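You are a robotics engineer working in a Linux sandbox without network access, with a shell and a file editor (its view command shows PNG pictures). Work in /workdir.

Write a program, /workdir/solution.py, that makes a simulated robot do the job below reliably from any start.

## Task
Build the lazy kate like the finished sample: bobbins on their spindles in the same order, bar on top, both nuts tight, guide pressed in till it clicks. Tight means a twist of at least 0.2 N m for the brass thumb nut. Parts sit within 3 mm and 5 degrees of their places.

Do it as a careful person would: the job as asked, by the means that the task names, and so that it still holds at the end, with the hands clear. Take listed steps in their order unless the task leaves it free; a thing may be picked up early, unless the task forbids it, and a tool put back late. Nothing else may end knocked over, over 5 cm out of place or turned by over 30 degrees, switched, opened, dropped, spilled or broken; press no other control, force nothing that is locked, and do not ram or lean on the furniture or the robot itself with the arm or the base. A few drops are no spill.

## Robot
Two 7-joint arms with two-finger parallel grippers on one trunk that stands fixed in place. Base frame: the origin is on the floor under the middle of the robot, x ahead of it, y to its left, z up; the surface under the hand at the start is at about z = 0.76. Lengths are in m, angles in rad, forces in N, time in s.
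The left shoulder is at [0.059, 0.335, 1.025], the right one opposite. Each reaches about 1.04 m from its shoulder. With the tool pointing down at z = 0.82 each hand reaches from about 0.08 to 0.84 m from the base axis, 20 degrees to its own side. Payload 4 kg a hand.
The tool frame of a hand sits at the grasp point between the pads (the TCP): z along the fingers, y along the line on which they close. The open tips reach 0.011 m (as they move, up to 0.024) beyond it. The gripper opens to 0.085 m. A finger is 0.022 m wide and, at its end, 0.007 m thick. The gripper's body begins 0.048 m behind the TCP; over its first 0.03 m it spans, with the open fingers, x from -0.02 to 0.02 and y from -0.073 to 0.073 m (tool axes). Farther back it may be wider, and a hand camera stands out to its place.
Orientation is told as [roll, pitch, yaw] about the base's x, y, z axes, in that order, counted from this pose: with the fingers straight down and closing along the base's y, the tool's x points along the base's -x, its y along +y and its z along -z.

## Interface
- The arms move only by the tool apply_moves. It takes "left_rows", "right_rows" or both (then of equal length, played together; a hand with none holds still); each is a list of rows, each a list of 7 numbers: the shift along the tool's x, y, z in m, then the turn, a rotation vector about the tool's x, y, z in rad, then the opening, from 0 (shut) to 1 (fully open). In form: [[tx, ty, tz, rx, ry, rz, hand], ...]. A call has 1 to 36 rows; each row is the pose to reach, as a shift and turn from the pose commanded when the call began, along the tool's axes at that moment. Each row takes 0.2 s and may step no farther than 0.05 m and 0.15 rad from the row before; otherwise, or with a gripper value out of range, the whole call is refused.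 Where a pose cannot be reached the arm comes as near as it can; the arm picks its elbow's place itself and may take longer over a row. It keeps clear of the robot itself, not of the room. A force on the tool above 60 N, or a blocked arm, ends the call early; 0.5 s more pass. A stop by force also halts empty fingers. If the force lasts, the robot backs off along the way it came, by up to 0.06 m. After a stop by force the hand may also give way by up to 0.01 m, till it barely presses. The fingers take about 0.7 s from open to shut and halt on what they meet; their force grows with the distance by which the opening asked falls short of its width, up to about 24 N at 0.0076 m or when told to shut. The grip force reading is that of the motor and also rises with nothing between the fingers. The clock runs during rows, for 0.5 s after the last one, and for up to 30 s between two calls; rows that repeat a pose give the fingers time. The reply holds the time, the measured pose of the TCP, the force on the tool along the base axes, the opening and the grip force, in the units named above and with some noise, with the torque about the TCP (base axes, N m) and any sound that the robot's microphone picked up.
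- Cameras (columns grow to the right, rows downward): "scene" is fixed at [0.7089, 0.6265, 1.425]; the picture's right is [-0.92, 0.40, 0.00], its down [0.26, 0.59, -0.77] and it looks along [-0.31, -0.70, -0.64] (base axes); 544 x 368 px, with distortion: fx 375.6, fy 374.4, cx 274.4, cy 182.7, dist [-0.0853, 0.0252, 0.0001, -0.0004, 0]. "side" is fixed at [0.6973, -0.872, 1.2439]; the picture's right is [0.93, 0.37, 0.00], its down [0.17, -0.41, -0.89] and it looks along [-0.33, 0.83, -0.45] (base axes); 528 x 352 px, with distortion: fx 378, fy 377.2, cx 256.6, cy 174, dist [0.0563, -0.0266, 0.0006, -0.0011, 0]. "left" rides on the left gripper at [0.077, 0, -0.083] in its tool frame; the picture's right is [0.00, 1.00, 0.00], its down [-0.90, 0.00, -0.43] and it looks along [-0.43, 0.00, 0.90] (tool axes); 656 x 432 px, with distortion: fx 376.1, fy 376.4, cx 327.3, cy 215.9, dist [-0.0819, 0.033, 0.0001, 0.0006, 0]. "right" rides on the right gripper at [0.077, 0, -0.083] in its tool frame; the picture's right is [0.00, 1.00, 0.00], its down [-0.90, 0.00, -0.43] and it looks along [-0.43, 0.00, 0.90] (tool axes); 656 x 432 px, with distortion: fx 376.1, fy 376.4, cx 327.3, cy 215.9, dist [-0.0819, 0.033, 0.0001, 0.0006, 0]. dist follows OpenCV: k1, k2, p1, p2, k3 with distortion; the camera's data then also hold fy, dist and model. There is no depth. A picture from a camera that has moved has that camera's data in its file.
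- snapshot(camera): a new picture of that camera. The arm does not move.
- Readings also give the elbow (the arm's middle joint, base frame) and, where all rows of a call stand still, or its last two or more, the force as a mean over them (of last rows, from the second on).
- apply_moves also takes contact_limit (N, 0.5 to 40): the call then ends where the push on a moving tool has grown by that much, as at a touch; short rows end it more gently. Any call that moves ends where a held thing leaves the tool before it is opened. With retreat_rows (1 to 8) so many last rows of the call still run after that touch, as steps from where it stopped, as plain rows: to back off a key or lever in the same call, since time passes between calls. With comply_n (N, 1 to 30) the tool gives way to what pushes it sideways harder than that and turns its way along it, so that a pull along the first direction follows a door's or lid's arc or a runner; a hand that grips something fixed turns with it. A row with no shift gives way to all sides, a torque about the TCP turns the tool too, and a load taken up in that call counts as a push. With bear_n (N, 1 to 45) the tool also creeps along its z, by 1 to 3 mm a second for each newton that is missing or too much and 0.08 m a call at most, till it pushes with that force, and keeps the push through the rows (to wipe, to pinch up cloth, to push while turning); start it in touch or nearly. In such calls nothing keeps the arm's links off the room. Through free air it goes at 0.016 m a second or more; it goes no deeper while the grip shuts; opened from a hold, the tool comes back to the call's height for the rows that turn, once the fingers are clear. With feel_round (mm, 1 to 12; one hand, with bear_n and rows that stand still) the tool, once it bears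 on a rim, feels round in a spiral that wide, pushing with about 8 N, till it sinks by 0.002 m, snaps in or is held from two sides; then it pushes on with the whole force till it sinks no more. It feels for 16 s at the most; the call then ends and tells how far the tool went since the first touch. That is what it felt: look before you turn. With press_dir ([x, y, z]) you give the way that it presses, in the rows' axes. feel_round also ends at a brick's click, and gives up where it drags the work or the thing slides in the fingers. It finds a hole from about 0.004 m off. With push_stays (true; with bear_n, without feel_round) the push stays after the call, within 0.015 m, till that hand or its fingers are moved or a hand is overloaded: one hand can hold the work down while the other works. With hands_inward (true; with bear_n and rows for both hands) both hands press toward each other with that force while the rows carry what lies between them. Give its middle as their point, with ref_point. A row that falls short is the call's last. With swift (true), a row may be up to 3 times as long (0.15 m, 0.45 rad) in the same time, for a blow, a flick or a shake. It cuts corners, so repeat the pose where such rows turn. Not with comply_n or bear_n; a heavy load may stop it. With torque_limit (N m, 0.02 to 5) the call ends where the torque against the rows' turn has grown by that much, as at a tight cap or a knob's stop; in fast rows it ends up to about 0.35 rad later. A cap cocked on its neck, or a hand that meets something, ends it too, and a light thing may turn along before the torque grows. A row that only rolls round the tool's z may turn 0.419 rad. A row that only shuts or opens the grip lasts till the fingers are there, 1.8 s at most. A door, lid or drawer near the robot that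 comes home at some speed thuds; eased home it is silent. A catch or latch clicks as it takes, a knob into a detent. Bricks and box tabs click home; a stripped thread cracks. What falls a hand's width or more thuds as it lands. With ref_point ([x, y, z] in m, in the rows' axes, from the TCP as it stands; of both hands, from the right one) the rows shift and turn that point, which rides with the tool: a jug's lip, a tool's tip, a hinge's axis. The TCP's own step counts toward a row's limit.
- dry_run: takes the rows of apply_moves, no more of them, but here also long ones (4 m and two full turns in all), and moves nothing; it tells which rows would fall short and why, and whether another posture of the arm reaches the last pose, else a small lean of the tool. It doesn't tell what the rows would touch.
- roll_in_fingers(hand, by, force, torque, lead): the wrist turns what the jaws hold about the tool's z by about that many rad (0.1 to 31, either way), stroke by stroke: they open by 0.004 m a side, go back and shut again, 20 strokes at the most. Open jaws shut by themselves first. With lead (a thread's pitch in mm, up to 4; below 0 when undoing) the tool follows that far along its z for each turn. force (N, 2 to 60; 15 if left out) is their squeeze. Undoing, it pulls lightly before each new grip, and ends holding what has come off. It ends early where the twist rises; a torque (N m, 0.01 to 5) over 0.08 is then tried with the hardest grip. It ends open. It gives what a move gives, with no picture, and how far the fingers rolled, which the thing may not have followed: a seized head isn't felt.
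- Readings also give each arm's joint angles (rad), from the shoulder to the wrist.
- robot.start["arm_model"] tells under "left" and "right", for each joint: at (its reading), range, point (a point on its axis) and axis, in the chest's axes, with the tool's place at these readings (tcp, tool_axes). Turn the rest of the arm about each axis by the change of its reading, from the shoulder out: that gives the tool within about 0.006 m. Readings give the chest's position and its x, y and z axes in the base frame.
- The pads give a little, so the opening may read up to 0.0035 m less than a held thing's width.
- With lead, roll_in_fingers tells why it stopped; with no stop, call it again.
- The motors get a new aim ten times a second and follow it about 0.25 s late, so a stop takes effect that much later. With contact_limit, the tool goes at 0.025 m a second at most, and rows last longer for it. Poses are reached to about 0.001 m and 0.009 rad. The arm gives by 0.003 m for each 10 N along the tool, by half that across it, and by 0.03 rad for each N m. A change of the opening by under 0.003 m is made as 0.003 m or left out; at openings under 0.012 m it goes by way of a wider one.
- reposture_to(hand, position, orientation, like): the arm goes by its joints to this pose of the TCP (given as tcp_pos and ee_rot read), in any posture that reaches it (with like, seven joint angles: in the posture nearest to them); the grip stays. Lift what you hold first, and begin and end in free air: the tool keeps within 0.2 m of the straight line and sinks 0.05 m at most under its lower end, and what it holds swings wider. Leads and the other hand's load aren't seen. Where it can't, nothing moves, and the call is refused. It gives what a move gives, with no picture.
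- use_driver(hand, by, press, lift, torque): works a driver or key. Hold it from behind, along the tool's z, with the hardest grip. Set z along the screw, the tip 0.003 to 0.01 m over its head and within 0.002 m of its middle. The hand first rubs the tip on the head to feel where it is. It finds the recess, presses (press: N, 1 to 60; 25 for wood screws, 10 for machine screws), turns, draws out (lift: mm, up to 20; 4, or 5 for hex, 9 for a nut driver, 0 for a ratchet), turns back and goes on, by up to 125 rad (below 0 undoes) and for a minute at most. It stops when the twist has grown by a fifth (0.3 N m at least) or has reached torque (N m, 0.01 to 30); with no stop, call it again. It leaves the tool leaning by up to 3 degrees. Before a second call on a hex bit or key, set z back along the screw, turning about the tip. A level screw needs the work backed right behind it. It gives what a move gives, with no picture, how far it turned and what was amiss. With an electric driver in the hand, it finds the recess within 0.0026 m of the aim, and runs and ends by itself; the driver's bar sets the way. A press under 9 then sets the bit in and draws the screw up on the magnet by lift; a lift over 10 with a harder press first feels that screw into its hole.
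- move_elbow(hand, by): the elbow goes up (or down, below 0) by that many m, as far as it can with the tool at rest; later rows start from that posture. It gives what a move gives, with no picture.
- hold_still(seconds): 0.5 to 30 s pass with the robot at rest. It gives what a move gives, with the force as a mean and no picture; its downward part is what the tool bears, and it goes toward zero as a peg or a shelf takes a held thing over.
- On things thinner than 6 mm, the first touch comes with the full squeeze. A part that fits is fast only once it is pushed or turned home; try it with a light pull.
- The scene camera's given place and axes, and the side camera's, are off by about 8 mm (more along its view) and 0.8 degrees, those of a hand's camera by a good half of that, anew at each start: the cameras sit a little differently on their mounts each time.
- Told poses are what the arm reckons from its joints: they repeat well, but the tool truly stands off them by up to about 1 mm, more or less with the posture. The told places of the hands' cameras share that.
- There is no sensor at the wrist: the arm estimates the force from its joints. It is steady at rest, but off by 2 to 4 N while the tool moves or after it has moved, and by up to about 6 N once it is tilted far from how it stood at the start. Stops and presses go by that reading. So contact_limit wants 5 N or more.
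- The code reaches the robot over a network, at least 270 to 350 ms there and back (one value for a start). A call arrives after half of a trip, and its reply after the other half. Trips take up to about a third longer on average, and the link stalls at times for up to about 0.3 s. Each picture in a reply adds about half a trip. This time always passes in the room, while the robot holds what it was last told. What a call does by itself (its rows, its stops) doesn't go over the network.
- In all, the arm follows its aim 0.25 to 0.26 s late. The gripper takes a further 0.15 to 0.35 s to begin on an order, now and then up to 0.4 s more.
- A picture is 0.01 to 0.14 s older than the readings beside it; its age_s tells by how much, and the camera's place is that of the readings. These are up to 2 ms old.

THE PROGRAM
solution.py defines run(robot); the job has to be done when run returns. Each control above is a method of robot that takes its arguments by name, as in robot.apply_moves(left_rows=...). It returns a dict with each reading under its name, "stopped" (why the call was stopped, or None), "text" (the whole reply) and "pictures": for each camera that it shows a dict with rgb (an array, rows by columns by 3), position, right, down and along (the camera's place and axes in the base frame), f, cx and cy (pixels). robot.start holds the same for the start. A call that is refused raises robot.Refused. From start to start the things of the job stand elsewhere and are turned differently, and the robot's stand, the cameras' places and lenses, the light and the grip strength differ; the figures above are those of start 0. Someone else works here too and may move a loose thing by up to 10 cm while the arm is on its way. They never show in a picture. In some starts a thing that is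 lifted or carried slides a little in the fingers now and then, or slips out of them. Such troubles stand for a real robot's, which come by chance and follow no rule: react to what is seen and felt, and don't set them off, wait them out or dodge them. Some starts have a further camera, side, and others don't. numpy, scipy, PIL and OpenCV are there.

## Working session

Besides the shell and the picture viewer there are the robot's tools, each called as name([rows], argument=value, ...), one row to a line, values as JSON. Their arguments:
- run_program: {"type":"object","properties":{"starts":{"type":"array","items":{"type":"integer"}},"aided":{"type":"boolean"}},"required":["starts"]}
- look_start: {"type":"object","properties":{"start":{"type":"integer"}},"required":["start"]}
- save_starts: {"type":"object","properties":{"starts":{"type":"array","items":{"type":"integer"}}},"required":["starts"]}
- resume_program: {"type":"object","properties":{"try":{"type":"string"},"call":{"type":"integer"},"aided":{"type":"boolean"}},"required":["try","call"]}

Start 0 reads:
t: 0.0
left_tcp_pos: [0.4041, 0.219, 1.1056]
left_ee_rot: [0.0, 0.0, 0.0]
left_contact_force: [0.0, 0.0, 0.0]
left_moment: [0.0, 0.0, 0.0]
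left_gripper_width: 0.0852
left_grasp_force: 0.1
left_joint angles: [-0.162, 0.15, -0.555, 1.529, 0.079, 1.485, 2.747]
left_elbow: [0.1181, 0.3461, 1.441]
right_tcp_pos: [0.4383, -0.1384, 1.0542]
right_ee_rot: [0.002, 0.0, 0.0]
right_contact_force: [0.0, 0.0, 0.0]
right_moment: [0.0, 0.0, 0.0]
right_gripper_width: 0.0852
right_grasp_force: 0.1
right_joint angles: [-0.01, 0.354, -0.679, 1.482, 0.223, 1.384, 2.461]
right_elbow: [0.2019, -0.338, 1.4211]
chest position: [-0.0, 0.0, 1.025]
chest axes: [[1.0, -0.0002, 0.0], [0.0002, 1.0, 0.0], [0.0, 0.0, 1.0]]
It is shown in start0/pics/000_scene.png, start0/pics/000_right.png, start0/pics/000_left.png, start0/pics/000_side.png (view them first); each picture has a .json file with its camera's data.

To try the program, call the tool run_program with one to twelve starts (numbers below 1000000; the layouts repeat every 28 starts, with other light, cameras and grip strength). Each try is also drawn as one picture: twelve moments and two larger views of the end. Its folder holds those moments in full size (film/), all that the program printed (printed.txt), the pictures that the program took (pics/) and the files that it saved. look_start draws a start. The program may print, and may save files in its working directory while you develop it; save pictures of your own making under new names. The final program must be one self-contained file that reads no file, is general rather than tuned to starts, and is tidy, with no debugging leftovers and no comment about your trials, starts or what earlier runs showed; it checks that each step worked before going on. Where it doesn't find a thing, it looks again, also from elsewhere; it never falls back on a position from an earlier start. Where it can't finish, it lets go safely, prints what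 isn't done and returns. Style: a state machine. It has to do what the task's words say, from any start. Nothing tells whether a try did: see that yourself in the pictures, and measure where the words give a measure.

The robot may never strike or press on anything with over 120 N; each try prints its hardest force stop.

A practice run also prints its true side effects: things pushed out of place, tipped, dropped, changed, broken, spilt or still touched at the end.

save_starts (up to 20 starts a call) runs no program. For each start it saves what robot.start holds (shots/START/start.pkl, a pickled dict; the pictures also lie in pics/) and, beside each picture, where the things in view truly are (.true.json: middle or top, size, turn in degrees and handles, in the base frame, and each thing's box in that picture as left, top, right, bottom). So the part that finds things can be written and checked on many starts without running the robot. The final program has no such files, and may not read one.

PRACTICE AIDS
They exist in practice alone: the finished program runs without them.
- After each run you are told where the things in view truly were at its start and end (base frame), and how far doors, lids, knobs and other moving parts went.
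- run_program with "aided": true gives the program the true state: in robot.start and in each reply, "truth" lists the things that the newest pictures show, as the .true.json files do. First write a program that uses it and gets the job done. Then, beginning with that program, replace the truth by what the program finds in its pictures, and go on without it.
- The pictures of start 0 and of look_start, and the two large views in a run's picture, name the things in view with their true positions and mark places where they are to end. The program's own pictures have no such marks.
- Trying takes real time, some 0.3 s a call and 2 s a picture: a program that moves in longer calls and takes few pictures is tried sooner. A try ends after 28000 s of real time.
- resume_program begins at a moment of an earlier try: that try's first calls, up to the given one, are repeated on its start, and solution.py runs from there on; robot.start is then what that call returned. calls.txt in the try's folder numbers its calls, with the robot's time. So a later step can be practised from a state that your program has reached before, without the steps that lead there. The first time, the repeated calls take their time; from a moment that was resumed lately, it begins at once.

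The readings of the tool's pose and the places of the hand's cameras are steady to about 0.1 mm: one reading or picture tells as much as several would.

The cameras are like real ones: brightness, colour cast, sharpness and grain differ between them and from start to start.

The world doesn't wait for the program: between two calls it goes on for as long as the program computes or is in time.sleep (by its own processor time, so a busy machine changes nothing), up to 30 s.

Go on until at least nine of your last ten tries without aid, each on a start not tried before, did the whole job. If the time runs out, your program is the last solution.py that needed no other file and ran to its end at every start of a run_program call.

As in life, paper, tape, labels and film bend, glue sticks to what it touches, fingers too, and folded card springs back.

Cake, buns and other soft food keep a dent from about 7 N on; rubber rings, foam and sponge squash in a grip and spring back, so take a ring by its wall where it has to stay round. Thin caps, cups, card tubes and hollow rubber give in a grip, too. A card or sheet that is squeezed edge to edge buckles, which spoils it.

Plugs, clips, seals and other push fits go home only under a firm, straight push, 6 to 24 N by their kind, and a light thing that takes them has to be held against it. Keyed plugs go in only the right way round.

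```bash
cd /workdir; ls -laR . | head -60; nproc; free -g; python3 -c "import cv2, numpy, scipy, sys; print(sys.version, cv2.__version__, numpy.__version__, scipy.__version__)"; cat start0/pics/*.json
```

```text
.:
total 16
drwxr-xr-x  4 agent agent 4096 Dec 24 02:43 .
drwxr-xr-x 22 root  root  4096 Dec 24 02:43 ..
drwxr-xr-x  2 agent agent 4096 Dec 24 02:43 pics
drwxr-xr-x  3 agent agent 4096 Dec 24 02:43 start0

./pics:
total 8
drwxr-xr-x 2 agent agent 4096 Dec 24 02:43 .
drwxr-xr-x 4 agent agent 4096 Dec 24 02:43 ..

./start0:
total 12
drwxr-xr-x 3 agent agent 4096 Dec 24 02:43 .
drwxr-xr-x 4 agent agent 4096 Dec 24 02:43 ..
drwxr-xr-x 2 agent agent 4096 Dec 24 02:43 pics

./start0/pics:
total 1444
drwxr-xr-x 2 agent agent   4096 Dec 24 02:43 .
drwxr-xr-x 3 agent agent   4096 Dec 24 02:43 ..
-rw-r--r-- 1 agent agent    272 Jan  1  1970 000_left.json
-rw-r--r-- 1 agent agent 435794 Jan  1  1970 000_left.png
-rw-r--r-- 1 agent agent    274 Jan  1  1970 000_right.json
-rw-r--r-- 1 agent agent 370092 Jan  1  1970 000_right.png
-rw-r--r-- 1 agent agent    275 Jan  1  1970 000_scene.json
-rw-r--r-- 1 agent agent 359888 Jan  1  1970 000_scene.png
-rw-r--r-- 1 agent agent    276 Jan  1  1970 000_side.json
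-rw-r--r-- 1 agent agent 281235 Jan  1  1970 000_side.png
2
               total        used        free      shared  buff/cache   available
Mem:               3           0           3           0           0           3
Swap:              0           0           0
3.13.15 (main, Aug  5 2026, 12:25:43) [GCC 15.3.0] 4.12.0 2.3.5 1.16.1
{"position": [0.3268, 0.2194, 1.1888], "right": [-0.0007, 1.0, 0.0011], "down": [0.9027, 0.0002, 0.4303], "along": [0.4303, 0.0013, -0.9027], "f": 376.1, "cx": 327.3, "cy": 215.9, "fy": 376.4, "dist": [-0.0819, 0.033, 0.0001, 0.0006, 0], "model": "radial", "age_s": 0.037}{"position": [0.3617, -0.1386, 1.1372], "right": [-0.0006, 1.0, 0.0021], "down": [0.9025, -0.0004, 0.4308], "along": [0.4308, 0.0021, -0.9025], "f": 376.1, "cx": 327.3, "cy": 215.9, "fy": 376.4, "dist": [-0.0819, 0.033, 0.0001, 0.0006, 0], "model": "radial", "age_s": 0.042}{"position": [0.7089, 0.6265, 1.425], "right": [-0.9165, 0.4001, 0.0], "down": [0.2569, 0.5884, -0.7667], "along": [-0.3067, -0.7027, -0.642], "f": 375.6, "cx": 274.4, "cy": 182.7, "fy": 374.4, "dist": [-0.0853, 0.0252, 0.0001, -0.0004, 0], "model": "radial", "age_s": 0.062}{"position": [0.6973, -0.872, 1.2439], "right": [0.9283, 0.3718, 0.0], "down": [0.1662, -0.4148, -0.8946], "along": [-0.3326, 0.8305, -0.4468], "f": 378.0, "cx": 256.6, "cy": 174.0, "fy": 377.2, "dist": [0.0563, -0.0266, 0.0006, -0.0011, 0], "model": "radial", "age_s": 0.043}
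```

View /workdir/start0/pics/000_scene.png

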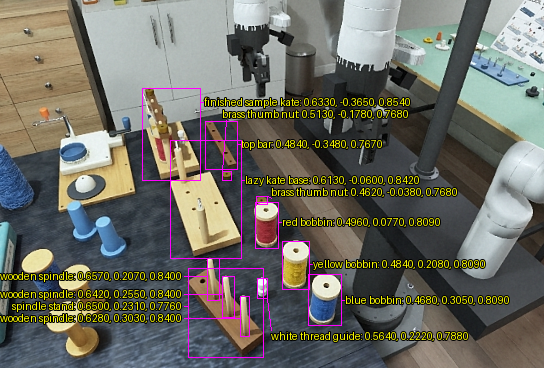

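View /workdir/start0/pics/000_right.png

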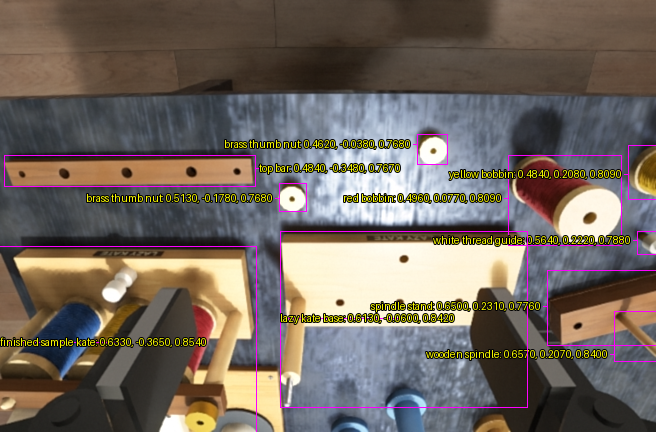

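View /workdir/start0/pics/000_left.png

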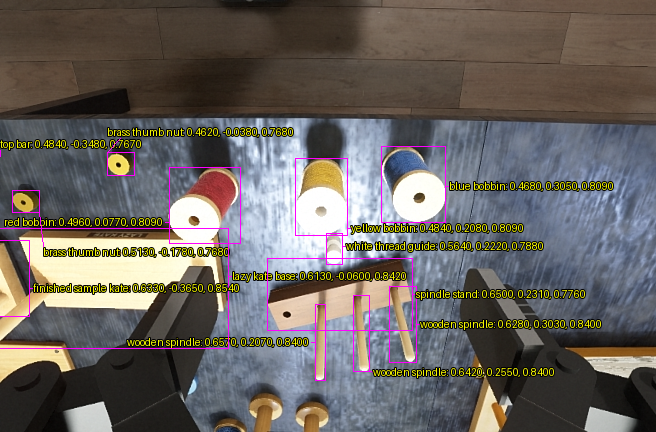

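View /workdir/start0/pics/000_side.png

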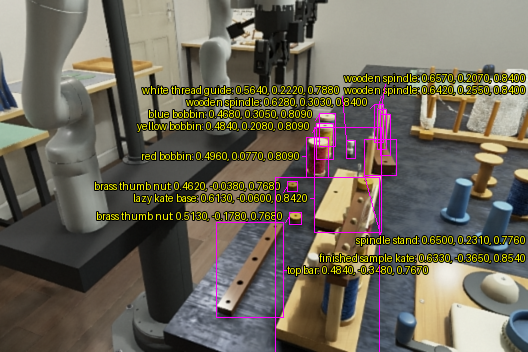

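save_starts(starts=[0,1,2,3,4,5,6,7,8,9,10,11,12,13])

```text
shots/0: start.pkl, pics/000_scene.true.json, pics/000_right.true.json, pics/000_left.true.json, pics/000_side.true.json
shots/1: start.pkl, pics/000_scene.true.json, pics/000_right.true.json, pics/000_left.true.json, pics/000_side.true.json
shots/2: start.pkl, pics/000_scene.true.json, pics/000_right.true.json, pics/000_left.true.json, pics/000_side.true.json
shots/3: start.pkl, pics/000_scene.true.json, pics/000_right.true.json, pics/000_left.true.json, pics/000_side.true.json
shots/4: start.pkl, pics/000_scene.true.json, pics/000_right.true.json, pics/000_left.true.json, pics/000_side.true.json
shots/5: start.pkl, pics/000_scene.true.json, pics/000_right.true.json, pics/000_left.true.json, pics/000_side.true.json
shots/6: start.pkl, pics/000_scene.true.json, pics/000_right.true.json, pics/000_left.true.json, pics/000_side.true.json
shots/7: start.pkl, pics/000_scene.true.json, pics/000_right.true.json, pics/000_left.true.json, pics/000_side.true.json
shots/8: start.pkl, pics/000_scene.true.json, pics/000_right.true.json, pics/000_left.true.json, pics/000_side.true.json
shots/9: start.pkl, pics/000_scene.true.json, pics/000_right.true.json, pics/000_left.true.json, pics/000_side.true.json
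shots/10: start.pkl, pics/000_scene.true.json, pics/000_right.true.json, pics/000_left.true.json, pics/000_side.true.json
shots/11: start.pkl, pics/000_scene.true.json, pics/000_right.true.json, pics/000_left.true.json, pics/000_side.true.json
shots/12: start.pkl, pics/000_scene.true.json, pics/000_right.true.json, pics/000_left.true.json, pics/000_side.true.json
shots/13: start.pkl, pics/000_scene.true.json, pics/000_right.true.json, pics/000_left.true.json, pics/000_side.true.json
```

```bash
cd /workdir; ls shots/0 shots/0/pics; cat shots/0/pics/000_scene.true.json; echo; python3 -c "
import pickle
d=pickle.load(open('shots/0/start.pkl','rb'))
for k,v in d.items():
    if k=='pictures':
        for c,p in v.items(): print(c,{a:(b if a!='rgb' else b.shape) for a,b in p.items()})
    else: print(k,':',v)
"
```

```text
shots/0:
pics
start.pkl

shots/0/pics:
000_left.json
000_left.png
000_left.true.json
000_right.json
000_right.png
000_right.true.json
000_scene.json
000_scene.png
000_scene.true.json
000_side.json
000_side.png
000_side.true.json
{"time_s": 0.0, "things": [{"name": "wooden spindle", "centre": [0.628, 0.303, 0.84], "size": [0.01, 0.01, 0.148], "yaw": -73.0, "tilt": 0, "foot_top_z": [0.766, 0.914], "box": [240, 296, 249, 336]}, {"name": "red bobbin", "centre": [0.496, 0.077, 0.809], "size": [0.052, 0.052, 0.098], "yaw": 10.0, "tilt": 0, "foot_top_z": [0.76, 0.858], "box": [255, 202, 278, 248]}, {"name": "wooden spindle", "centre": [0.642, 0.255, 0.84], "size": [0.01, 0.01, 0.148], "yaw": -73.0, "tilt": 0, "foot_top_z": [0.766, 0.914], "box": [222, 276, 234, 317]}, {"name": "yellow bobbin", "centre": [0.484, 0.208, 0.809], "size": [0.052, 0.052, 0.098], "yaw": -56.0, "tilt": 0, "foot_top_z": [0.76, 0.858], "box": [282, 241, 309, 289]}, {"name": "wooden spindle",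 "centre": [0.657, 0.207, 0.84], "size": [0.01, 0.01, 0.148], "yaw": -73.0, "tilt": 0, "foot_top_z": [0.766, 0.914], "box": [207, 258, 219, 300]}, {"name": "blue bobbin", "centre": [0.468, 0.305, 0.809], "size": [0.052, 0.052, 0.098], "yaw": -171.0, "tilt": 0, "foot_top_z": [0.76, 0.858], "box": [308, 274, 341, 325]}, {"name": "top bar", "centre": [0.484, -0.348, 0.767], "size": [0.26, 0.026, 0.014], "yaw": -90.0, "tilt": 0, "foot_top_z": [0.76, 0.774], "box": [205, 121, 237, 169]}, {"name": "brass thumb nut", "centre": [0.513, -0.178, 0.768], "size": [0.027, 0.027, 0.016], "yaw": -10.0, "tilt": 0, "foot_top_z": [0.76, 0.776], "box": [222, 171, 231, 180]}, {"name": "brass thumb nut", "centre": [0.462, -0.038, 0.768], "size": [0.027, 0.027, 0.016], "yaw": -155.0, "tilt": 0, "foot_top_z": [0.76, 0.776], "box": [256, 196, 267, 204]}, {"name": "white thread guide", "centre": [0.564, 0.222, 0.788], "size": [0.019, 0.019, 0.056], "yaw": -47.0, "tilt": 0, "foot_top_z": [0.76, 0.816], "box": [257, 278, 267, 298]}, {"name": "lazy kate base", "centre": [0.613, -0.06, 0.842], "size": [0.26, 0.113, 0.164], "yaw": -90.0, "tilt": 0, "foot_top_z": [0.76, 0.924], "box": [170, 140, 241, 258]}, {"name": "finished sample kate", "centre": [0.633, -0.365, 0.854], "size": [0.26, 0.113, 0.189], "yaw": -90.0, "tilt": 0, "foot_top_z": [0.76, 0.949], "box": [142, 88, 200, 180]}, {"name": "spindle stand", "centre": [0.65, 0.231, 0.776], "size": [0.19, 0.05, 0.032], "yaw": -73.0, "tilt": 0, "foot_top_z": [0.76, 0.792], "box": [188, 268, 263, 357]}]}
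stopped : None
text : t: 0.0
left_tcp_pos: [0.4041, 0.219, 1.1056]
left_ee_rot: [0.0, 0.0, 0.0]
left_contact_force: [0.0, 0.0, 0.0]
left_moment: [0.0, 0.0, 0.0]
left_gripper_width: 0.0852
left_grasp_force: 0.1
left_joint angles: [-0.162, 0.15, -0.555, 1.529, 0.079, 1.485, 2.747]
left_elbow: [0.1181, 0.3461, 1.441]
right_tcp_pos: [0.4383, -0.1384, 1.0542]
right_ee_rot: [0.002, 0.0, 0.0]
right_contact_force: [0.0, 0.0, 0.0]
right_moment: [0.0, 0.0, 0.0]
right_gripper_width: 0.0852
right_grasp_force: 0.1
right_joint angles: [-0.01, 0.354, -0.679, 1.482, 0.223, 1.384, 2.461]
right_elbow: [0.2019, -0.338, 1.4211]
chest position: [-0.0, 0.0, 1.025]
chest axes: [[1.0, -0.0002, 0.0], [0.0002, 1.0, 0.0], [0.0, 0.0, 1.0]]
t : 0.0
left_tcp_pos : [0.4041, 0.219, 1.1056]
left_ee_rot : [0.0, 0.0, 0.0]
left_contact_force : [0.0, 0.0, 0.0]
left_moment : [0.0, 0.0, 0.0]
left_gripper_width : 0.0852
left_grasp_force : 0.1
left_joint angles : [-0.162, 0.15, -0.555, 1.529, 0.079, 1.485, 2.747]
left_elbow : [0.1181, 0.3461, 1.441]
right_tcp_pos : [0.4383, -0.1384, 1.0542]
right_ee_rot : [0.002, 0.0, 0.0]
right_contact_force : [0.0, 0.0, 0.0]
right_moment : [0.0, 0.0, 0.0]
right_gripper_width : 0.0852
right_grasp_force : 0.1
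right_joint angles : [-0.01, 0.354, -0.679, 1.482, 0.223, 1.384, 2.461]
right_elbow : [0.2019, -0.338, 1.4211]
chest position : [-0.0, 0.0, 1.025]
chest axes : [[1.0, -0.0002, 0.0], [0.0002, 1.0, 0.0], [0.0, 0.0, 1.0]]
scene {'position': array([0.7089, 0.6265, 1.425 ]), 'right': array([-0.9165,  0.4001,  0.    ]), 'down': array([ 0.2569,  0.5884, -0.7667]), 'along': array([-0.3067, -0.7027, -0.642 ]), 'f': 375.6, 'cx': 274.4, 'cy': 182.7, 'fy': 374.4, 'dist': array([-0.0853,  0.0252,  0.0001, -0.0004,  0.    ]), 'model': 'radial', 'age_s': 0.062, 'rgb': (368, 544, 3)}
right {'position': array([ 0.3617, -0.1386,  1.1372]), 'right': array([-6.0e-04,  1.0e+00,  2.1e-03]), 'down': array([ 9.025e-01, -4.000e-04,  4.308e-01]), 'along': array([ 0.4308,  0.0021, -0.9025]), 'f': 376.1, 'cx': 327.3, 'cy': 215.9, 'fy': 376.4, 'dist': array([-0.0819,  0.033 ,  0.0001,  0.0006,  0.    ]), 'model': 'radial', 'age_s': 0.042, 'rgb': (432, 656, 3)}
left {'position': array([0.3268, 0.2194, 1.1888]), 'right': array([-7.0e-04,  1.0e+00,  1.1e-03]), 'down': array([9.027e-01, 2.000e-04, 4.303e-01]), 'along': array([ 0.4303,  0.0013, -0.9027]), 'f': 376.1, 'cx': 327.3, 'cy': 215.9, 'fy': 376.4, 'dist': array([-0.0819,  0.033 ,  0.0001,  0.0006,  0.    ]), 'model': 'radial', 'age_s': 0.037, 'rgb': (432, 656, 3)}
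side {'position': array([ 0.6973, -0.872 ,  1.2439]), 'right': array([0.9283, 0.3718, 0.    ]), 'down': array([ 0.1662, -0.4148, -0.8946]), 'along': array([-0.3326,  0.8305, -0.4468]), 'f': 378.0, 'cx': 256.6, 'cy': 174.0, 'fy': 377.2, 'dist': array([ 0.0563, -0.0266,  0.0006, -0.0011,  0.    ]), 'model': 'radial', 'age_s': 0.043, 'rgb': (352, 528, 3)}
arm_model : {'left': {'at': [-0.16197, 0.14992, -0.55571, 1.52908, 0.07906, 1.4858, 2.74645], 'range': [[-3.05433, 3.05433], [-2.19911, 2.19911], [-3.05433, 3.05433], [0.03491, 2.53073], [-3.05433, 3.05433], [-2.04204, 2.04204], [-3.05433, 3.05433]], 'point': [[0.06, 0.33, -0.1284], [0.0591, 0.3353, 0.0], [0.0891, 0.3467, 0.208], [0.1177, 0.3458, 0.4165], [0.3069, 0.26, 0.3992], [0.4043, 0.2191, 0.3902], [0.4041, 0.219, 0.2227]], 'axis': [[0.0, 0.0, -1.0], [-0.1613, 0.9869, 0.0], [0.1474, 0.0241, 0.9888], [0.3778, 0.9225, -0.0788], [0.9194, -0.3839, -0.0855], [0.3853, 0.9228, 0.0], [-0.0006, 0.0002, -1.0]], 'slides': [False, False, False, False, False, False, False], 'tcp': [0.404, 0.219, 0.0807], 'tool_axes': [[-1.0, 0.0004, 0.0006], [0.0004, 1.0, 0.0002], [-0.0006, 0.0002, -1.0]]}, 'right': {'at': [-0.01012, 0.35413, -0.67911, 1.48231, 0.2227, 1.38317, 2.46161], 'range': [[-3.05433, 3.05433], [-2.19911, 2.19911], [-3.05433, 3.05433], [0.03491, 2.53073], [-3.05433, 3.05433], [-2.04204, 2.04204], [-3.05433, 3.05433]], 'point': [[0.06, -0.33, -0.1284], [0.0599, -0.3354, 0.0], [0.1328, -0.3425, 0.1973], [0.2021, -0.3382, 0.396], [0.3576, -0.2044, 0.3587], [0.4384, -0.1388, 0.339], [0.4383, -0.1385, 0.1715]], 'axis': [[0.0, 0.0, 1.0], [0.0101, 0.9999, 0.0], [-0.3468, 0.0035, -0.9379], [-0.5812, 0.7841, 0.2178], [-0.7639, -0.6179, 0.1859], [-0.6288, 0.7776, 0.0007], [0.0, -0.0009, 1.0]], 'slides': [False, False, False, False,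 False, False, False], 'tcp': [0.4383, -0.1384, 0.0295], 'tool_axes': [[-1.0, 0.0, 0.0], [0.0, 1.0, 0.0009], [0.0, 0.0009, -1.0]]}}
```

```bash
cd /workdir; mkdir -p tmp; cat > tools.py <<'E'
import pickle, json, numpy as np, cv2, glob
from PIL import Image
def load(s): return pickle.load(open(f'/workdir/shots/{s}/start.pkl','rb'))
def truth(s):
    out=[]
    for f in sorted(glob.glob(f'/workdir/shots/{s}/pics/*.true.json')):
        for t in json.load(open(f))['things']:
            if not any(o['name']==t['name'] and o['centre']==t['centre'] for o in out): out.append(t)
    return out
def up(im,k): return cv2.resize(im,None,fx=k,fy=k,interpolation=cv2.INTER_CUBIC)
def save(im,p): Image.fromarray(im).save(p)
E
python3 -c "
from tools import *
d=load(0)
for c in d['pictures']: save(up(d['pictures'][c]['rgb'],2.4),f'tmp/{c}.png')
for s in range(14):
    print('---',s, list(load(s)['pictures']), load(s)['left_tcp_pos'],load(s)['right_tcp_pos'], load(s)['chest position'],load(s)['chest axes'][0])
    for t in sorted(truth(s),key=lambda t:t['name']): print('  ',t['name'],t['centre'],t['size'],t['yaw'],t['tilt'],t['foot_top_z'])
"
```

```text
--- 0 ['scene', 'right', 'left', 'side'] [0.4041, 0.219, 1.1056] [0.4383, -0.1384, 1.0542] [-0.0, 0.0, 1.025] [1.0, -0.0002, 0.0]
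   blue bobbin [0.468, 0.305, 0.809] [0.052, 0.052, 0.098] -171.0 0 [0.76, 0.858]
   brass thumb nut [0.513, -0.178, 0.768] [0.027, 0.027, 0.016] -10.0 0 [0.76, 0.776]
   brass thumb nut [0.462, -0.038, 0.768] [0.027, 0.027, 0.016] -155.0 0 [0.76, 0.776]
   finished sample kate [0.633, -0.365, 0.854] [0.26, 0.113, 0.189] -90.0 0 [0.76, 0.949]
   lazy kate base [0.613, -0.06, 0.842] [0.26, 0.113, 0.164] -90.0 0 [0.76, 0.924]
   red bobbin [0.496, 0.077, 0.809] [0.052, 0.052, 0.098] 10.0 0 [0.76, 0.858]
   spindle stand [0.65, 0.231, 0.776] [0.19, 0.05, 0.032] -73.0 0 [0.76, 0.792]
   top bar [0.484, -0.348, 0.767] [0.26, 0.026, 0.014] -90.0 0 [0.76, 0.774]
   white thread guide [0.564, 0.222, 0.788] [0.019, 0.019, 0.056] -47.0 0 [0.76, 0.816]
   wooden spindle [0.628, 0.303, 0.84] [0.01, 0.01, 0.148] -73.0 0 [0.766, 0.914]
   wooden spindle [0.642, 0.255, 0.84] [0.01, 0.01, 0.148] -73.0 0 [0.766, 0.914]
   wooden spindle [0.657, 0.207, 0.84] [0.01, 0.01, 0.148] -73.0 0 [0.766, 0.914]
   yellow bobbin [0.484, 0.208, 0.809] [0.052, 0.052, 0.098] -56.0 0 [0.76, 0.858]
--- 1 ['scene', 'right', 'left', 'side'] [0.2267, 0.6334, 1.0544] [0.452, -0.086, 1.0756] [0.0, -0.0, 1.0248] [1.0, -0.0002, 0.0]
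   blue bobbin [0.521, 0.25, 0.809] [0.052, 0.052, 0.098] 17.0 0 [0.76, 0.858]
   brass thumb nut [0.527, 0.161, 0.768] [0.027, 0.027, 0.016] 136.0 0 [0.76, 0.776]
   brass thumb nut [0.523, 0.067, 0.768] [0.027, 0.027, 0.016] -166.0 0 [0.76, 0.776]
   finished sample kate [0.683, -0.215, 0.854] [0.26, 0.113, 0.189] -90.0 0 [0.76, 0.949]
   lazy kate base [0.664, 0.09, 0.842] [0.26, 0.113, 0.164] -90.0 0 [0.76, 0.924]
   red bobbin [0.645, 0.579, 0.809] [0.052, 0.052, 0.098] 11.0 0 [0.76, 0.858]
   top bar [0.594, -0.205, 0.767] [0.26, 0.026, 0.014] -90.0 0 [0.76, 0.774]
   white thread guide [0.651, 0.427, 0.788] [0.019, 0.019, 0.056] 151.0 0 [0.76, 0.816]
   wooden spindle [0.615, 0.447, 0.84] [0.01, 0.01, 0.148] -88.0 0 [0.766, 0.914]
   wooden spindle [0.617, 0.397, 0.84] [0.01, 0.01, 0.148] -88.0 0 [0.766, 0.914]
   wooden spindle [0.619, 0.347, 0.84] [0.01, 0.01, 0.148] -88.0 0 [0.766, 0.914]
   yellow bobbin [0.533, 0.577, 0.809] [0.052, 0.052, 0.098] 98.0 0 [0.76, 0.858]
--- 2 ['scene', 'right', 'left', 'side'] [0.3521, 0.7026, 1.0378] [0.435, -0.1493, 1.0893] [0.0001, 0.0, 1.0248] [1.0, 0.0, 0.0]
   blue bobbin [0.615, 0.303, 0.809] [0.052, 0.052, 0.098] 33.0 0 [0.76, 0.858]
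   brass thumb nut [0.624, 0.076, 0.768] [0.027, 0.027, 0.016] -155.0 0 [0.76, 0.776]
   brass thumb nut [0.665, -0.078, 0.768] [0.027, 0.027, 0.016] -176.0 0 [0.76, 0.776]
   red bobbin [0.685, 0.492, 0.809] [0.052, 0.052, 0.098] -81.0 0 [0.76, 0.858]
   top bar [0.625, -0.298, 0.767] [0.26, 0.026, 0.014] -74.0 0 [0.76, 0.774]
   white thread guide [0.617, 0.148, 0.788] [0.019, 0.019, 0.056] -86.0 0 [0.76, 0.816]
   wooden spindle [0.698, 0.366, 0.84] [0.01, 0.01, 0.148] -91.0 0 [0.766, 0.914]
   wooden spindle [0.697, 0.316, 0.84] [0.01, 0.01, 0.148] -91.0 0 [0.766, 0.914]
   wooden spindle [0.695, 0.266, 0.84] [0.01, 0.01, 0.148] -91.0 0 [0.766, 0.914]
   yellow bobbin [0.607, 0.407, 0.809] [0.052, 0.052, 0.098] -159.0 0 [0.76, 0.858]
--- 3 ['scene', 'right', 'left', 'side'] [0.3681, 0.6906, 1.0145] [0.4499, -0.0938, 1.0749] [0.0001, 0.0, 1.025] [1.0, -0.0002, 0.0]
   blue bobbin [0.564, 0.281, 0.809] [0.052, 0.052, 0.098] -42.0 0 [0.76, 0.858]
   brass thumb nut [0.604, -0.044, 0.768] [0.027, 0.027, 0.016] 14.0 0 [0.76, 0.776]
   brass thumb nut [0.6, -0.108, 0.768] [0.027, 0.027, 0.016] 43.0 0 [0.76, 0.776]
   lazy kate base [0.713, -0.01, 0.842] [0.26, 0.113, 0.164] -90.0 0 [0.76, 0.924]
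   red bobbin [0.572, 0.184, 0.809] [0.052, 0.052, 0.098] -4.0 0 [0.76, 0.858]
   top bar [0.574, -0.301, 0.767] [0.26, 0.026, 0.014] -81.0 0 [0.76, 0.774]
   white thread guide [0.721, 0.399, 0.788] [0.019, 0.019, 0.056] 124.0 0 [0.76, 0.816]
   wooden spindle [0.657, 0.324, 0.84] [0.01, 0.01, 0.148] -93.0 0 [0.766, 0.914]
   wooden spindle [0.654, 0.274, 0.84] [0.01, 0.01, 0.148] -93.0 0 [0.766, 0.914]
   wooden spindle [0.651, 0.224, 0.84] [0.01, 0.01, 0.148] -93.0 0 [0.766, 0.914]
   yellow bobbin [0.609, 0.443, 0.809] [0.052, 0.052, 0.098] 130.0 0 [0.76, 0.858]
--- 4 ['scene', 'right', 'left', 'side'] [0.4817, 0.2513, 1.0517] [0.4119, -0.2046, 1.0818] [-0.0001, 0.0002, 1.0248] [1.0, 0.0, 0.0]
   blue bobbin [0.523, 0.224, 0.809] [0.052, 0.052, 0.098] -86.0 0 [0.76, 0.858]
   brass thumb nut [0.509, -0.114, 0.768] [0.027, 0.027, 0.016] -127.0 0 [0.76, 0.776]
   brass thumb nut [0.516, -0.205, 0.768] [0.027, 0.027, 0.016] -56.0 0 [0.76, 0.776]
   finished sample kate [0.634, -0.365, 0.854] [0.26, 0.113, 0.189] -90.0 0 [0.76, 0.949]
   lazy kate base [0.614, -0.06, 0.842] [0.26, 0.113, 0.164] -90.0 0 [0.76, 0.924]
   red bobbin [0.466, 0.095, 0.809] [0.052, 0.052, 0.098] -68.0 0 [0.76, 0.858]
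   spindle stand [0.633, 0.218, 0.776] [0.19, 0.05, 0.032] -95.0 0 [0.76, 0.792]
   top bar [0.486, -0.373, 0.767] [0.26, 0.026, 0.014] 74.0 0 [0.76, 0.774]
   white thread guide [0.663, 0.213, 0.804] [0.019, 0.019, 0.056] 89.0 1 [0.776, 0.832]
   wooden spindle [0.639, 0.293, 0.84] [0.01, 0.01, 0.148] -95.0 0 [0.766, 0.914]
   wooden spindle [0.635, 0.243, 0.84] [0.01, 0.01, 0.148] -95.0 0 [0.766, 0.914]
   wooden spindle [0.631, 0.193, 0.84] [0.01, 0.01, 0.148] -95.0 0 [0.766, 0.914]
   yellow bobbin [0.443, 0.304, 0.809] [0.052, 0.052, 0.098] -64.0 0 [0.76, 0.858]
--- 5 ['scene', 'right', 'left', 'side'] [0.3871, 0.2479, 1.1129] [0.3737, -0.0459, 1.0923] [-0.0001, -0.0, 1.0249] [1.0, -0.0002, 0.0]
   blue bobbin [0.629, 0.449, 0.809] [0.052, 0.052, 0.098] -146.0 0 [0.76, 0.858]
   brass thumb nut [0.558, 0.015, 0.768] [0.027, 0.027, 0.016] -63.0 0 [0.76, 0.776]
   brass thumb nut [0.502, -0.005, 0.768] [0.027, 0.027, 0.016] -72.0 0 [0.76, 0.776]
   lazy kate base [0.664, 0.04, 0.842] [0.26, 0.113, 0.164] -90.0 0 [0.76, 0.924]
   red bobbin [0.539, 0.188, 0.809] [0.052, 0.052, 0.098] 43.0 0 [0.76, 0.858]
   spindle stand [0.671, 0.297, 0.776] [0.19, 0.05, 0.032] -69.0 0 [0.76, 0.792]
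   top bar [0.566, -0.224, 0.767] [0.26, 0.026, 0.014] -90.0 0 [0.76, 0.774]
   white thread guide [0.494, 0.452, 0.788] [0.019, 0.019, 0.056] 172.0 0 [0.76, 0.816]
   wooden spindle [0.645, 0.367, 0.84] [0.01, 0.01, 0.148] -69.0 0 [0.766, 0.914]
   wooden spindle [0.662, 0.321, 0.84] [0.01, 0.01, 0.148] -69.0 0 [0.766, 0.914]
   wooden spindle [0.68, 0.274, 0.84] [0.01, 0.01, 0.148] -69.0 0 [0.766, 0.914]
   yellow bobbin [0.53, 0.361, 0.809] [0.052, 0.052, 0.098] 62.0 0 [0.76, 0.858]
--- 6 ['scene', 'right', 'left', 'side'] [0.4744, 0.2648, 1.0316] [0.4199, -0.1878, 1.1091] [-0.0001, -0.0002, 1.0247] [1.0, 0.0, 0.0]
   blue bobbin [0.535, 0.406, 0.809] [0.052, 0.052, 0.098] 71.0 0 [0.76, 0.858]
   brass thumb nut [0.572, -0.174, 0.768] [0.027, 0.027, 0.016] -112.0 0 [0.76, 0.776]
   brass thumb nut [0.583, -0.403, 0.768] [0.027, 0.027, 0.016] 148.0 0 [0.76, 0.776]
   finished sample kate [0.684, -0.315, 0.854] [0.26, 0.113, 0.189] -90.0 0 [0.76, 0.949]
   lazy kate base [0.664, -0.01, 0.842] [0.26, 0.113, 0.164] -90.0 0 [0.76, 0.924]
   red bobbin [0.594, 0.303, 0.809] [0.052, 0.052, 0.098] -106.0 0 [0.76, 0.858]
   spindle stand [0.692, 0.254, 0.776] [0.19, 0.05, 0.032] -98.0 0 [0.76, 0.792]
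   top bar [0.519, -0.287, 0.767] [0.26, 0.026, 0.014] -87.0 0 [0.76, 0.774]
   white thread guide [0.608, 0.18, 0.788] [0.019, 0.019, 0.056] -133.0 0 [0.76, 0.816]
   wooden spindle [0.702, 0.329, 0.84] [0.01, 0.01, 0.148] -98.0 0 [0.766, 0.914]
   wooden spindle [0.696, 0.279, 0.84] [0.01, 0.01, 0.148] -98.0 0 [0.766, 0.914]
   wooden spindle [0.689, 0.23, 0.84] [0.01, 0.01, 0.148] -98.0 0 [0.766, 0.914]
   yellow bobbin [0.683, 0.46, 0.809] [0.052, 0.052, 0.098] 145.0 0 [0.76, 0.858]
--- 7 ['scene', 'right', 'left', 'side'] [0.4234, 0.1783, 1.075] [0.5154, -0.1725, 1.0369] [-0.0001, -0.0002, 1.0247] [1.0, -0.0002, 0.0]
   blue bobbin [0.584, 0.208, 0.809] [0.052, 0.052, 0.098] -158.0 0 [0.76, 0.858]
   brass thumb nut [0.619, -0.026, 0.768] [0.027, 0.027, 0.016] -22.0 0 [0.76, 0.776]
   brass thumb nut [0.621, -0.347, 0.768] [0.027, 0.027, 0.016] 20.0 0 [0.76, 0.776]
   finished sample kate [0.733, -0.365, 0.854] [0.26, 0.113, 0.189] -90.0 0 [0.76, 0.949]
   lazy kate base [0.713, -0.06, 0.842] [0.26, 0.113, 0.164] -90.0 0 [0.76, 0.924]
   red bobbin [0.57, 0.072, 0.809] [0.052, 0.052, 0.098] 88.0 0 [0.76, 0.858]
   spindle stand [0.743, 0.201, 0.776] [0.19, 0.05, 0.032] -95.0 0 [0.76, 0.792]
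   top bar [0.557, -0.29, 0.767] [0.26, 0.026, 0.014] -93.0 0 [0.76, 0.774]
   white thread guide [0.66, 0.131, 0.788] [0.019, 0.019, 0.056] 24.0 0 [0.76, 0.816]
   wooden spindle [0.749, 0.276, 0.84] [0.01, 0.01, 0.148] -95.0 0 [0.766, 0.914]
   wooden spindle [0.745, 0.226, 0.84] [0.01, 0.01, 0.148] -95.0 0 [0.766, 0.914]
   wooden spindle [0.74, 0.176, 0.84] [0.01, 0.01, 0.148] -95.0 0 [0.766, 0.914]
   yellow bobbin [0.627, 0.371, 0.809] [0.052, 0.052, 0.098] -19.0 0 [0.76, 0.858]
--- 8 ['scene', 'right', 'left', 'side'] [0.3375, 0.5423, 1.0917] [0.411, -0.2063, 1.0956] [0.0, -0.0, 1.0248] [1.0, -0.0002, 0.0]
   blue bobbin [0.589, 0.236, 0.809] [0.052, 0.052, 0.098] -72.0 0 [0.76, 0.858]
   brass thumb nut [0.624, -0.382, 0.768] [0.027, 0.027, 0.016] -148.0 0 [0.76, 0.776]
   brass thumb nut [0.623, -0.472, 0.768] [0.027, 0.027, 0.016] -88.0 0 [0.76, 0.776]
   lazy kate base [0.713, -0.11, 0.842] [0.26, 0.113, 0.164] -90.0 0 [0.76, 0.924]
   red bobbin [0.573, 0.076, 0.809] [0.052, 0.052, 0.098] 116.0 0 [0.76, 0.858]
   top bar [0.559, -0.397, 0.767] [0.26, 0.026, 0.014] 82.0 0 [0.76, 0.774]
   white thread guide [0.687, 0.117, 0.804] [0.019, 0.019, 0.056] 131.0 4 [0.775, 0.832]
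   wooden spindle [0.755, 0.228, 0.84] [0.01, 0.01, 0.148] -108.0 0 [0.766, 0.914]
   wooden spindle [0.74, 0.181, 0.84] [0.01, 0.01, 0.148] -108.0 0 [0.766, 0.914]
   wooden spindle [0.725, 0.133, 0.84] [0.01, 0.01, 0.148] -108.0 0 [0.766, 0.914]
   yellow bobbin [0.683, 0.314, 0.809] [0.052, 0.052, 0.098] -164.0 0 [0.76, 0.858]
--- 9 ['scene', 'right', 'left', 'side'] [0.2519, 0.6212, 1.1145] [0.4459, -0.1133, 1.0722] [0.0001, 0.0, 1.0248] [1.0, -0.0002, 0.0]
   blue bobbin [0.531, 0.322, 0.809] [0.052, 0.052, 0.098] -7.0 0 [0.76, 0.858]
   brass thumb nut [0.542, 0.05, 0.768] [0.027, 0.027, 0.016] -118.0 0 [0.76, 0.776]
   brass thumb nut [0.578, -0.221, 0.768] [0.027, 0.027, 0.016] 120.0 0 [0.76, 0.776]
   finished sample kate [0.683, -0.215, 0.854] [0.26, 0.113, 0.189] -90.0 0 [0.76, 0.949]
   lazy kate base [0.664, 0.09, 0.842] [0.26, 0.113, 0.164] -90.0 0 [0.76, 0.924]
   red bobbin [0.527, 0.226, 0.809] [0.052, 0.052, 0.098] 99.0 0 [0.76, 0.858]
   top bar [0.511, -0.237, 0.767] [0.26, 0.026, 0.014] 95.0 0 [0.76, 0.774]
   white thread guide [0.701, 0.491, 0.788] [0.019, 0.019, 0.056] -159.0 0 [0.76, 0.816]
   wooden spindle [0.688, 0.458, 0.84] [0.01, 0.01, 0.148] -116.0 0 [0.766, 0.914]
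   wooden spindle [0.666, 0.413, 0.84] [0.01, 0.01, 0.148] -116.0 0 [0.766, 0.914]
   wooden spindle [0.645, 0.368, 0.84] [0.01, 0.01, 0.148] -116.0 0 [0.766, 0.914]
   yellow bobbin [0.626, 0.569, 0.809] [0.052, 0.052, 0.098] 42.0 0 [0.76, 0.858]
--- 10 ['scene', 'right', 'left', 'side'] [0.443, 0.3153, 1.069] [0.511, -0.1836, 1.0401] [-0.0, 0.0001, 1.0247] [1.0, -0.0002, 0.0]Traceback (most recent call last):
  File "<string>", line 7, in <module>
    for t in sorted(truth(s),key=lambda t:t['name']): print('  ',t['name'],t['centre'],t['size'],t['yaw'],t['tilt'],t['foot_top_z'])
                                                                                       ~^^^^^^^^
KeyError: 'size'
```

View /workdir/tmp/scene.png

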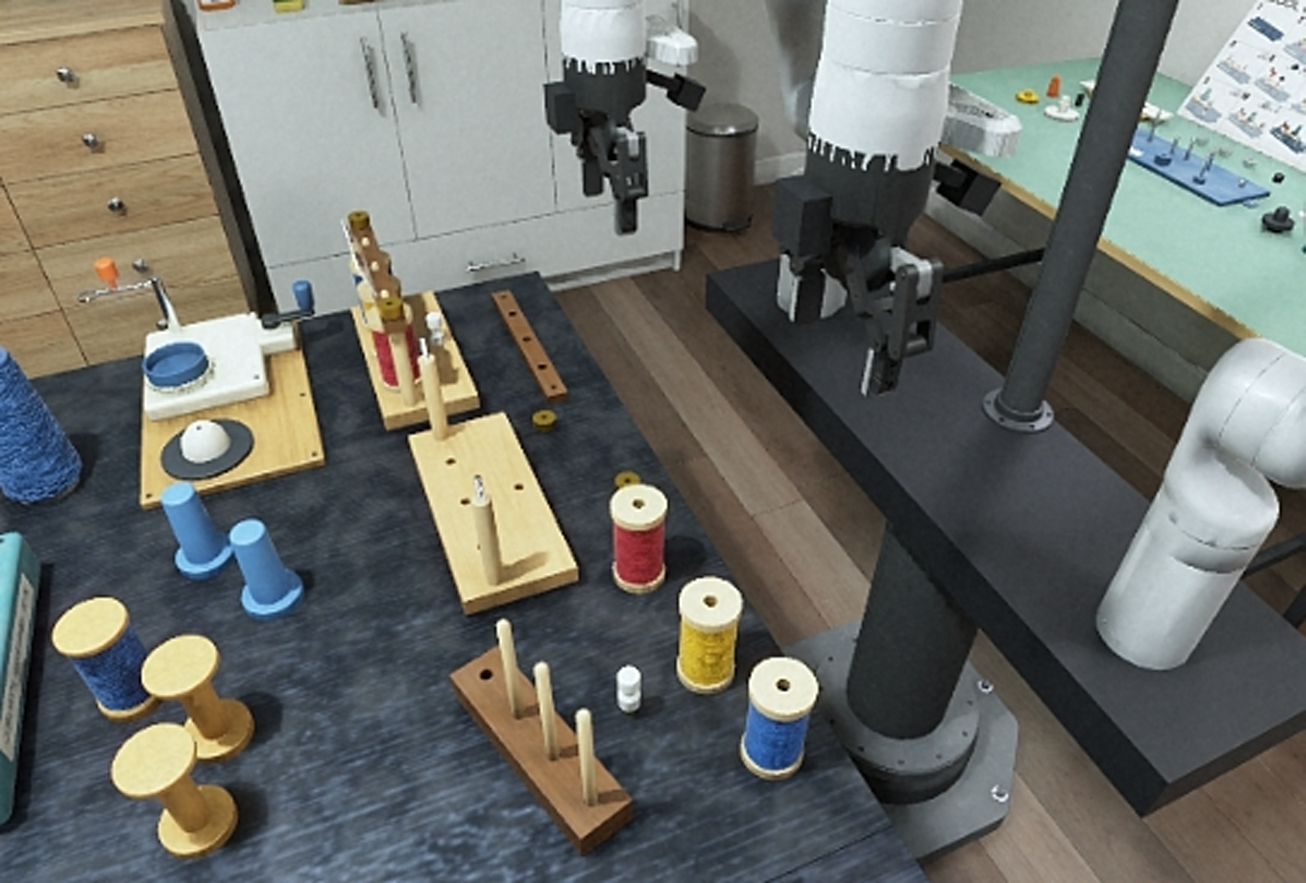

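View /workdir/tmp/right.png

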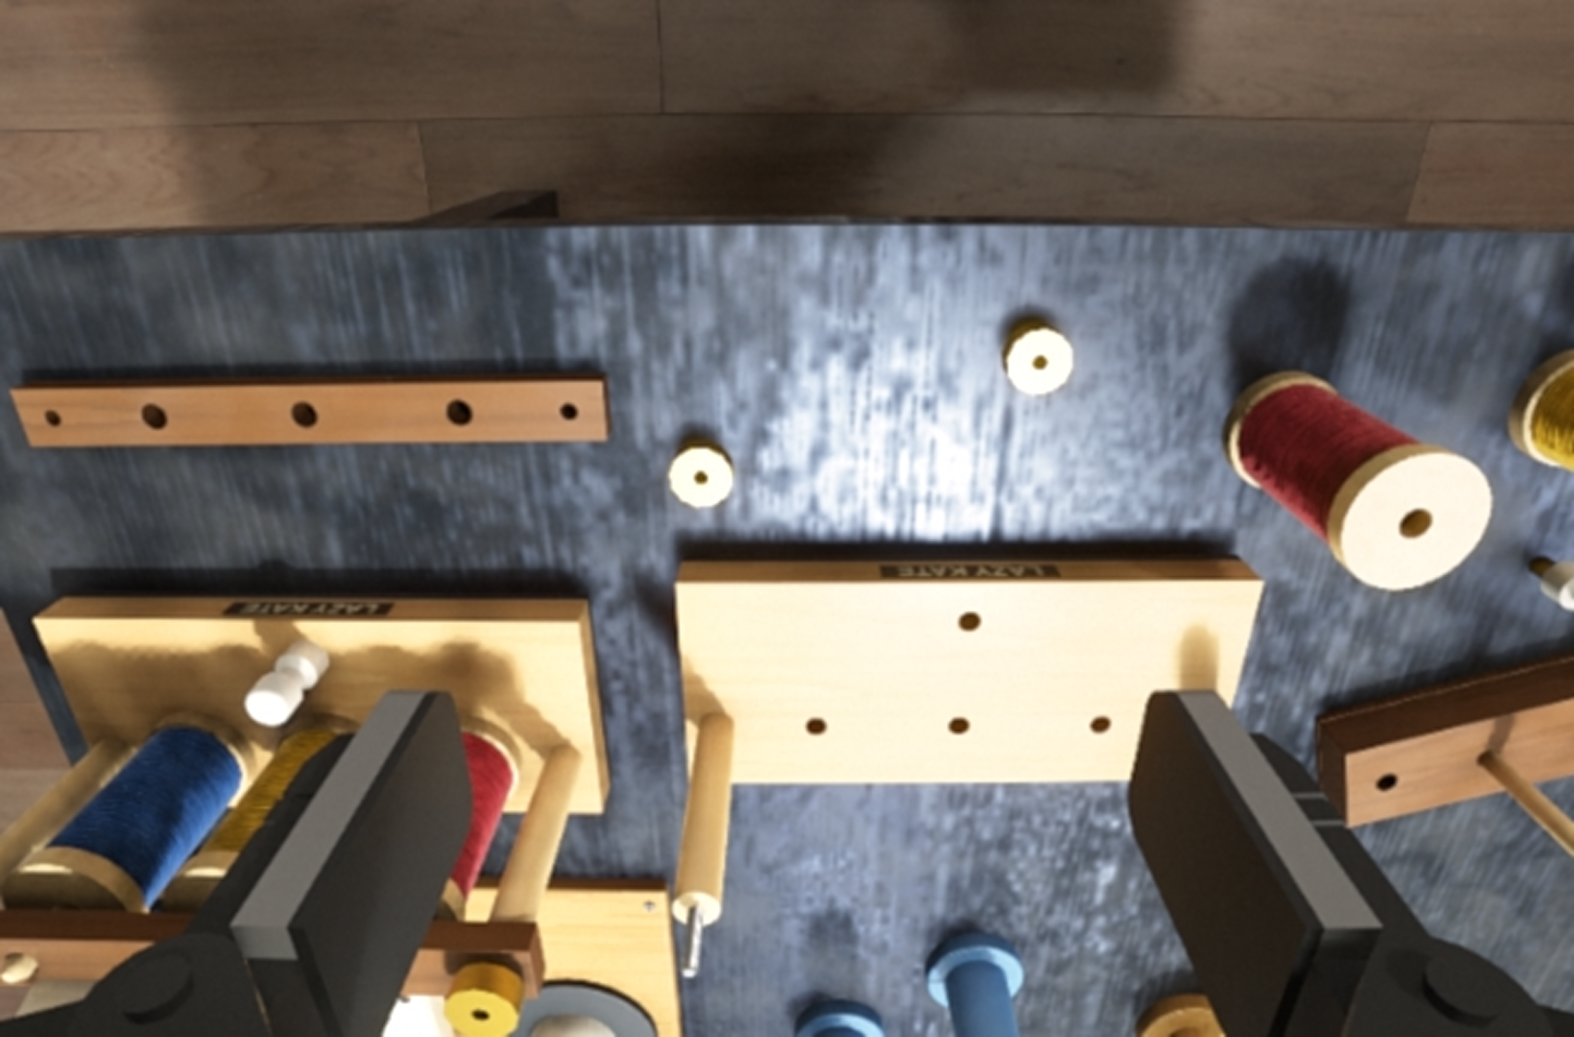

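save_starts(starts=[14,15,16,17,18,19,20,21,22,23,24,25,26,27,28,29,56])

```text
shots/14: start.pkl, pics/000_scene.true.json, pics/000_right.true.json, pics/000_left.true.json, pics/000_side.true.json
shots/15: start.pkl, pics/000_scene.true.json, pics/000_right.true.json, pics/000_left.true.json, pics/000_side.true.json
shots/16: start.pkl, pics/000_scene.true.json, pics/000_right.true.json, pics/000_left.true.json, pics/000_side.true.json
shots/17: start.pkl, pics/000_scene.true.json, pics/000_right.true.json, pics/000_left.true.json, pics/000_side.true.json
shots/18: start.pkl, pics/000_scene.true.json, pics/000_right.true.json, pics/000_left.true.json, pics/000_side.true.json
shots/19: start.pkl, pics/000_scene.true.json, pics/000_right.true.json, pics/000_left.true.json, pics/000_side.true.json
shots/20: start.pkl, pics/000_scene.true.json, pics/000_right.true.json, pics/000_left.true.json, pics/000_side.true.json
shots/21: start.pkl, pics/000_scene.true.json, pics/000_right.true.json, pics/000_left.true.json, pics/000_side.true.json
shots/22: start.pkl, pics/000_scene.true.json, pics/000_right.true.json, pics/000_left.true.json, pics/000_side.true.json
shots/23: start.pkl, pics/000_scene.true.json, pics/000_right.true.json, pics/000_left.true.json, pics/000_side.true.json
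shots/24: start.pkl, pics/000_scene.true.json, pics/000_right.true.json, pics/000_left.true.json, pics/000_side.true.json
shots/25: start.pkl, pics/000_scene.true.json, pics/000_right.true.json, pics/000_left.true.json, pics/000_side.true.json
shots/26: start.pkl, pics/000_scene.true.json, pics/000_right.true.json, pics/000_left.true.json, pics/000_side.true.json
shots/27: start.pkl, pics/000_scene.true.json, pics/000_right.true.json, pics/000_left.true.json, pics/000_side.true.json
shots/28: start.pkl, pics/000_scene.true.json, pics/000_right.true.json, pics/000_left.true.json, pics/000_side.true.json
shots/29: start.pkl, pics/000_scene.true.json, pics/000_right.true.json, pics/000_left.true.json, pics/000_side.true.json
shots/56: start.pkl, pics/000_scene.true.json, pics/000_right.true.json, pics/000_left.true.json, pics/000_side.true.json
```

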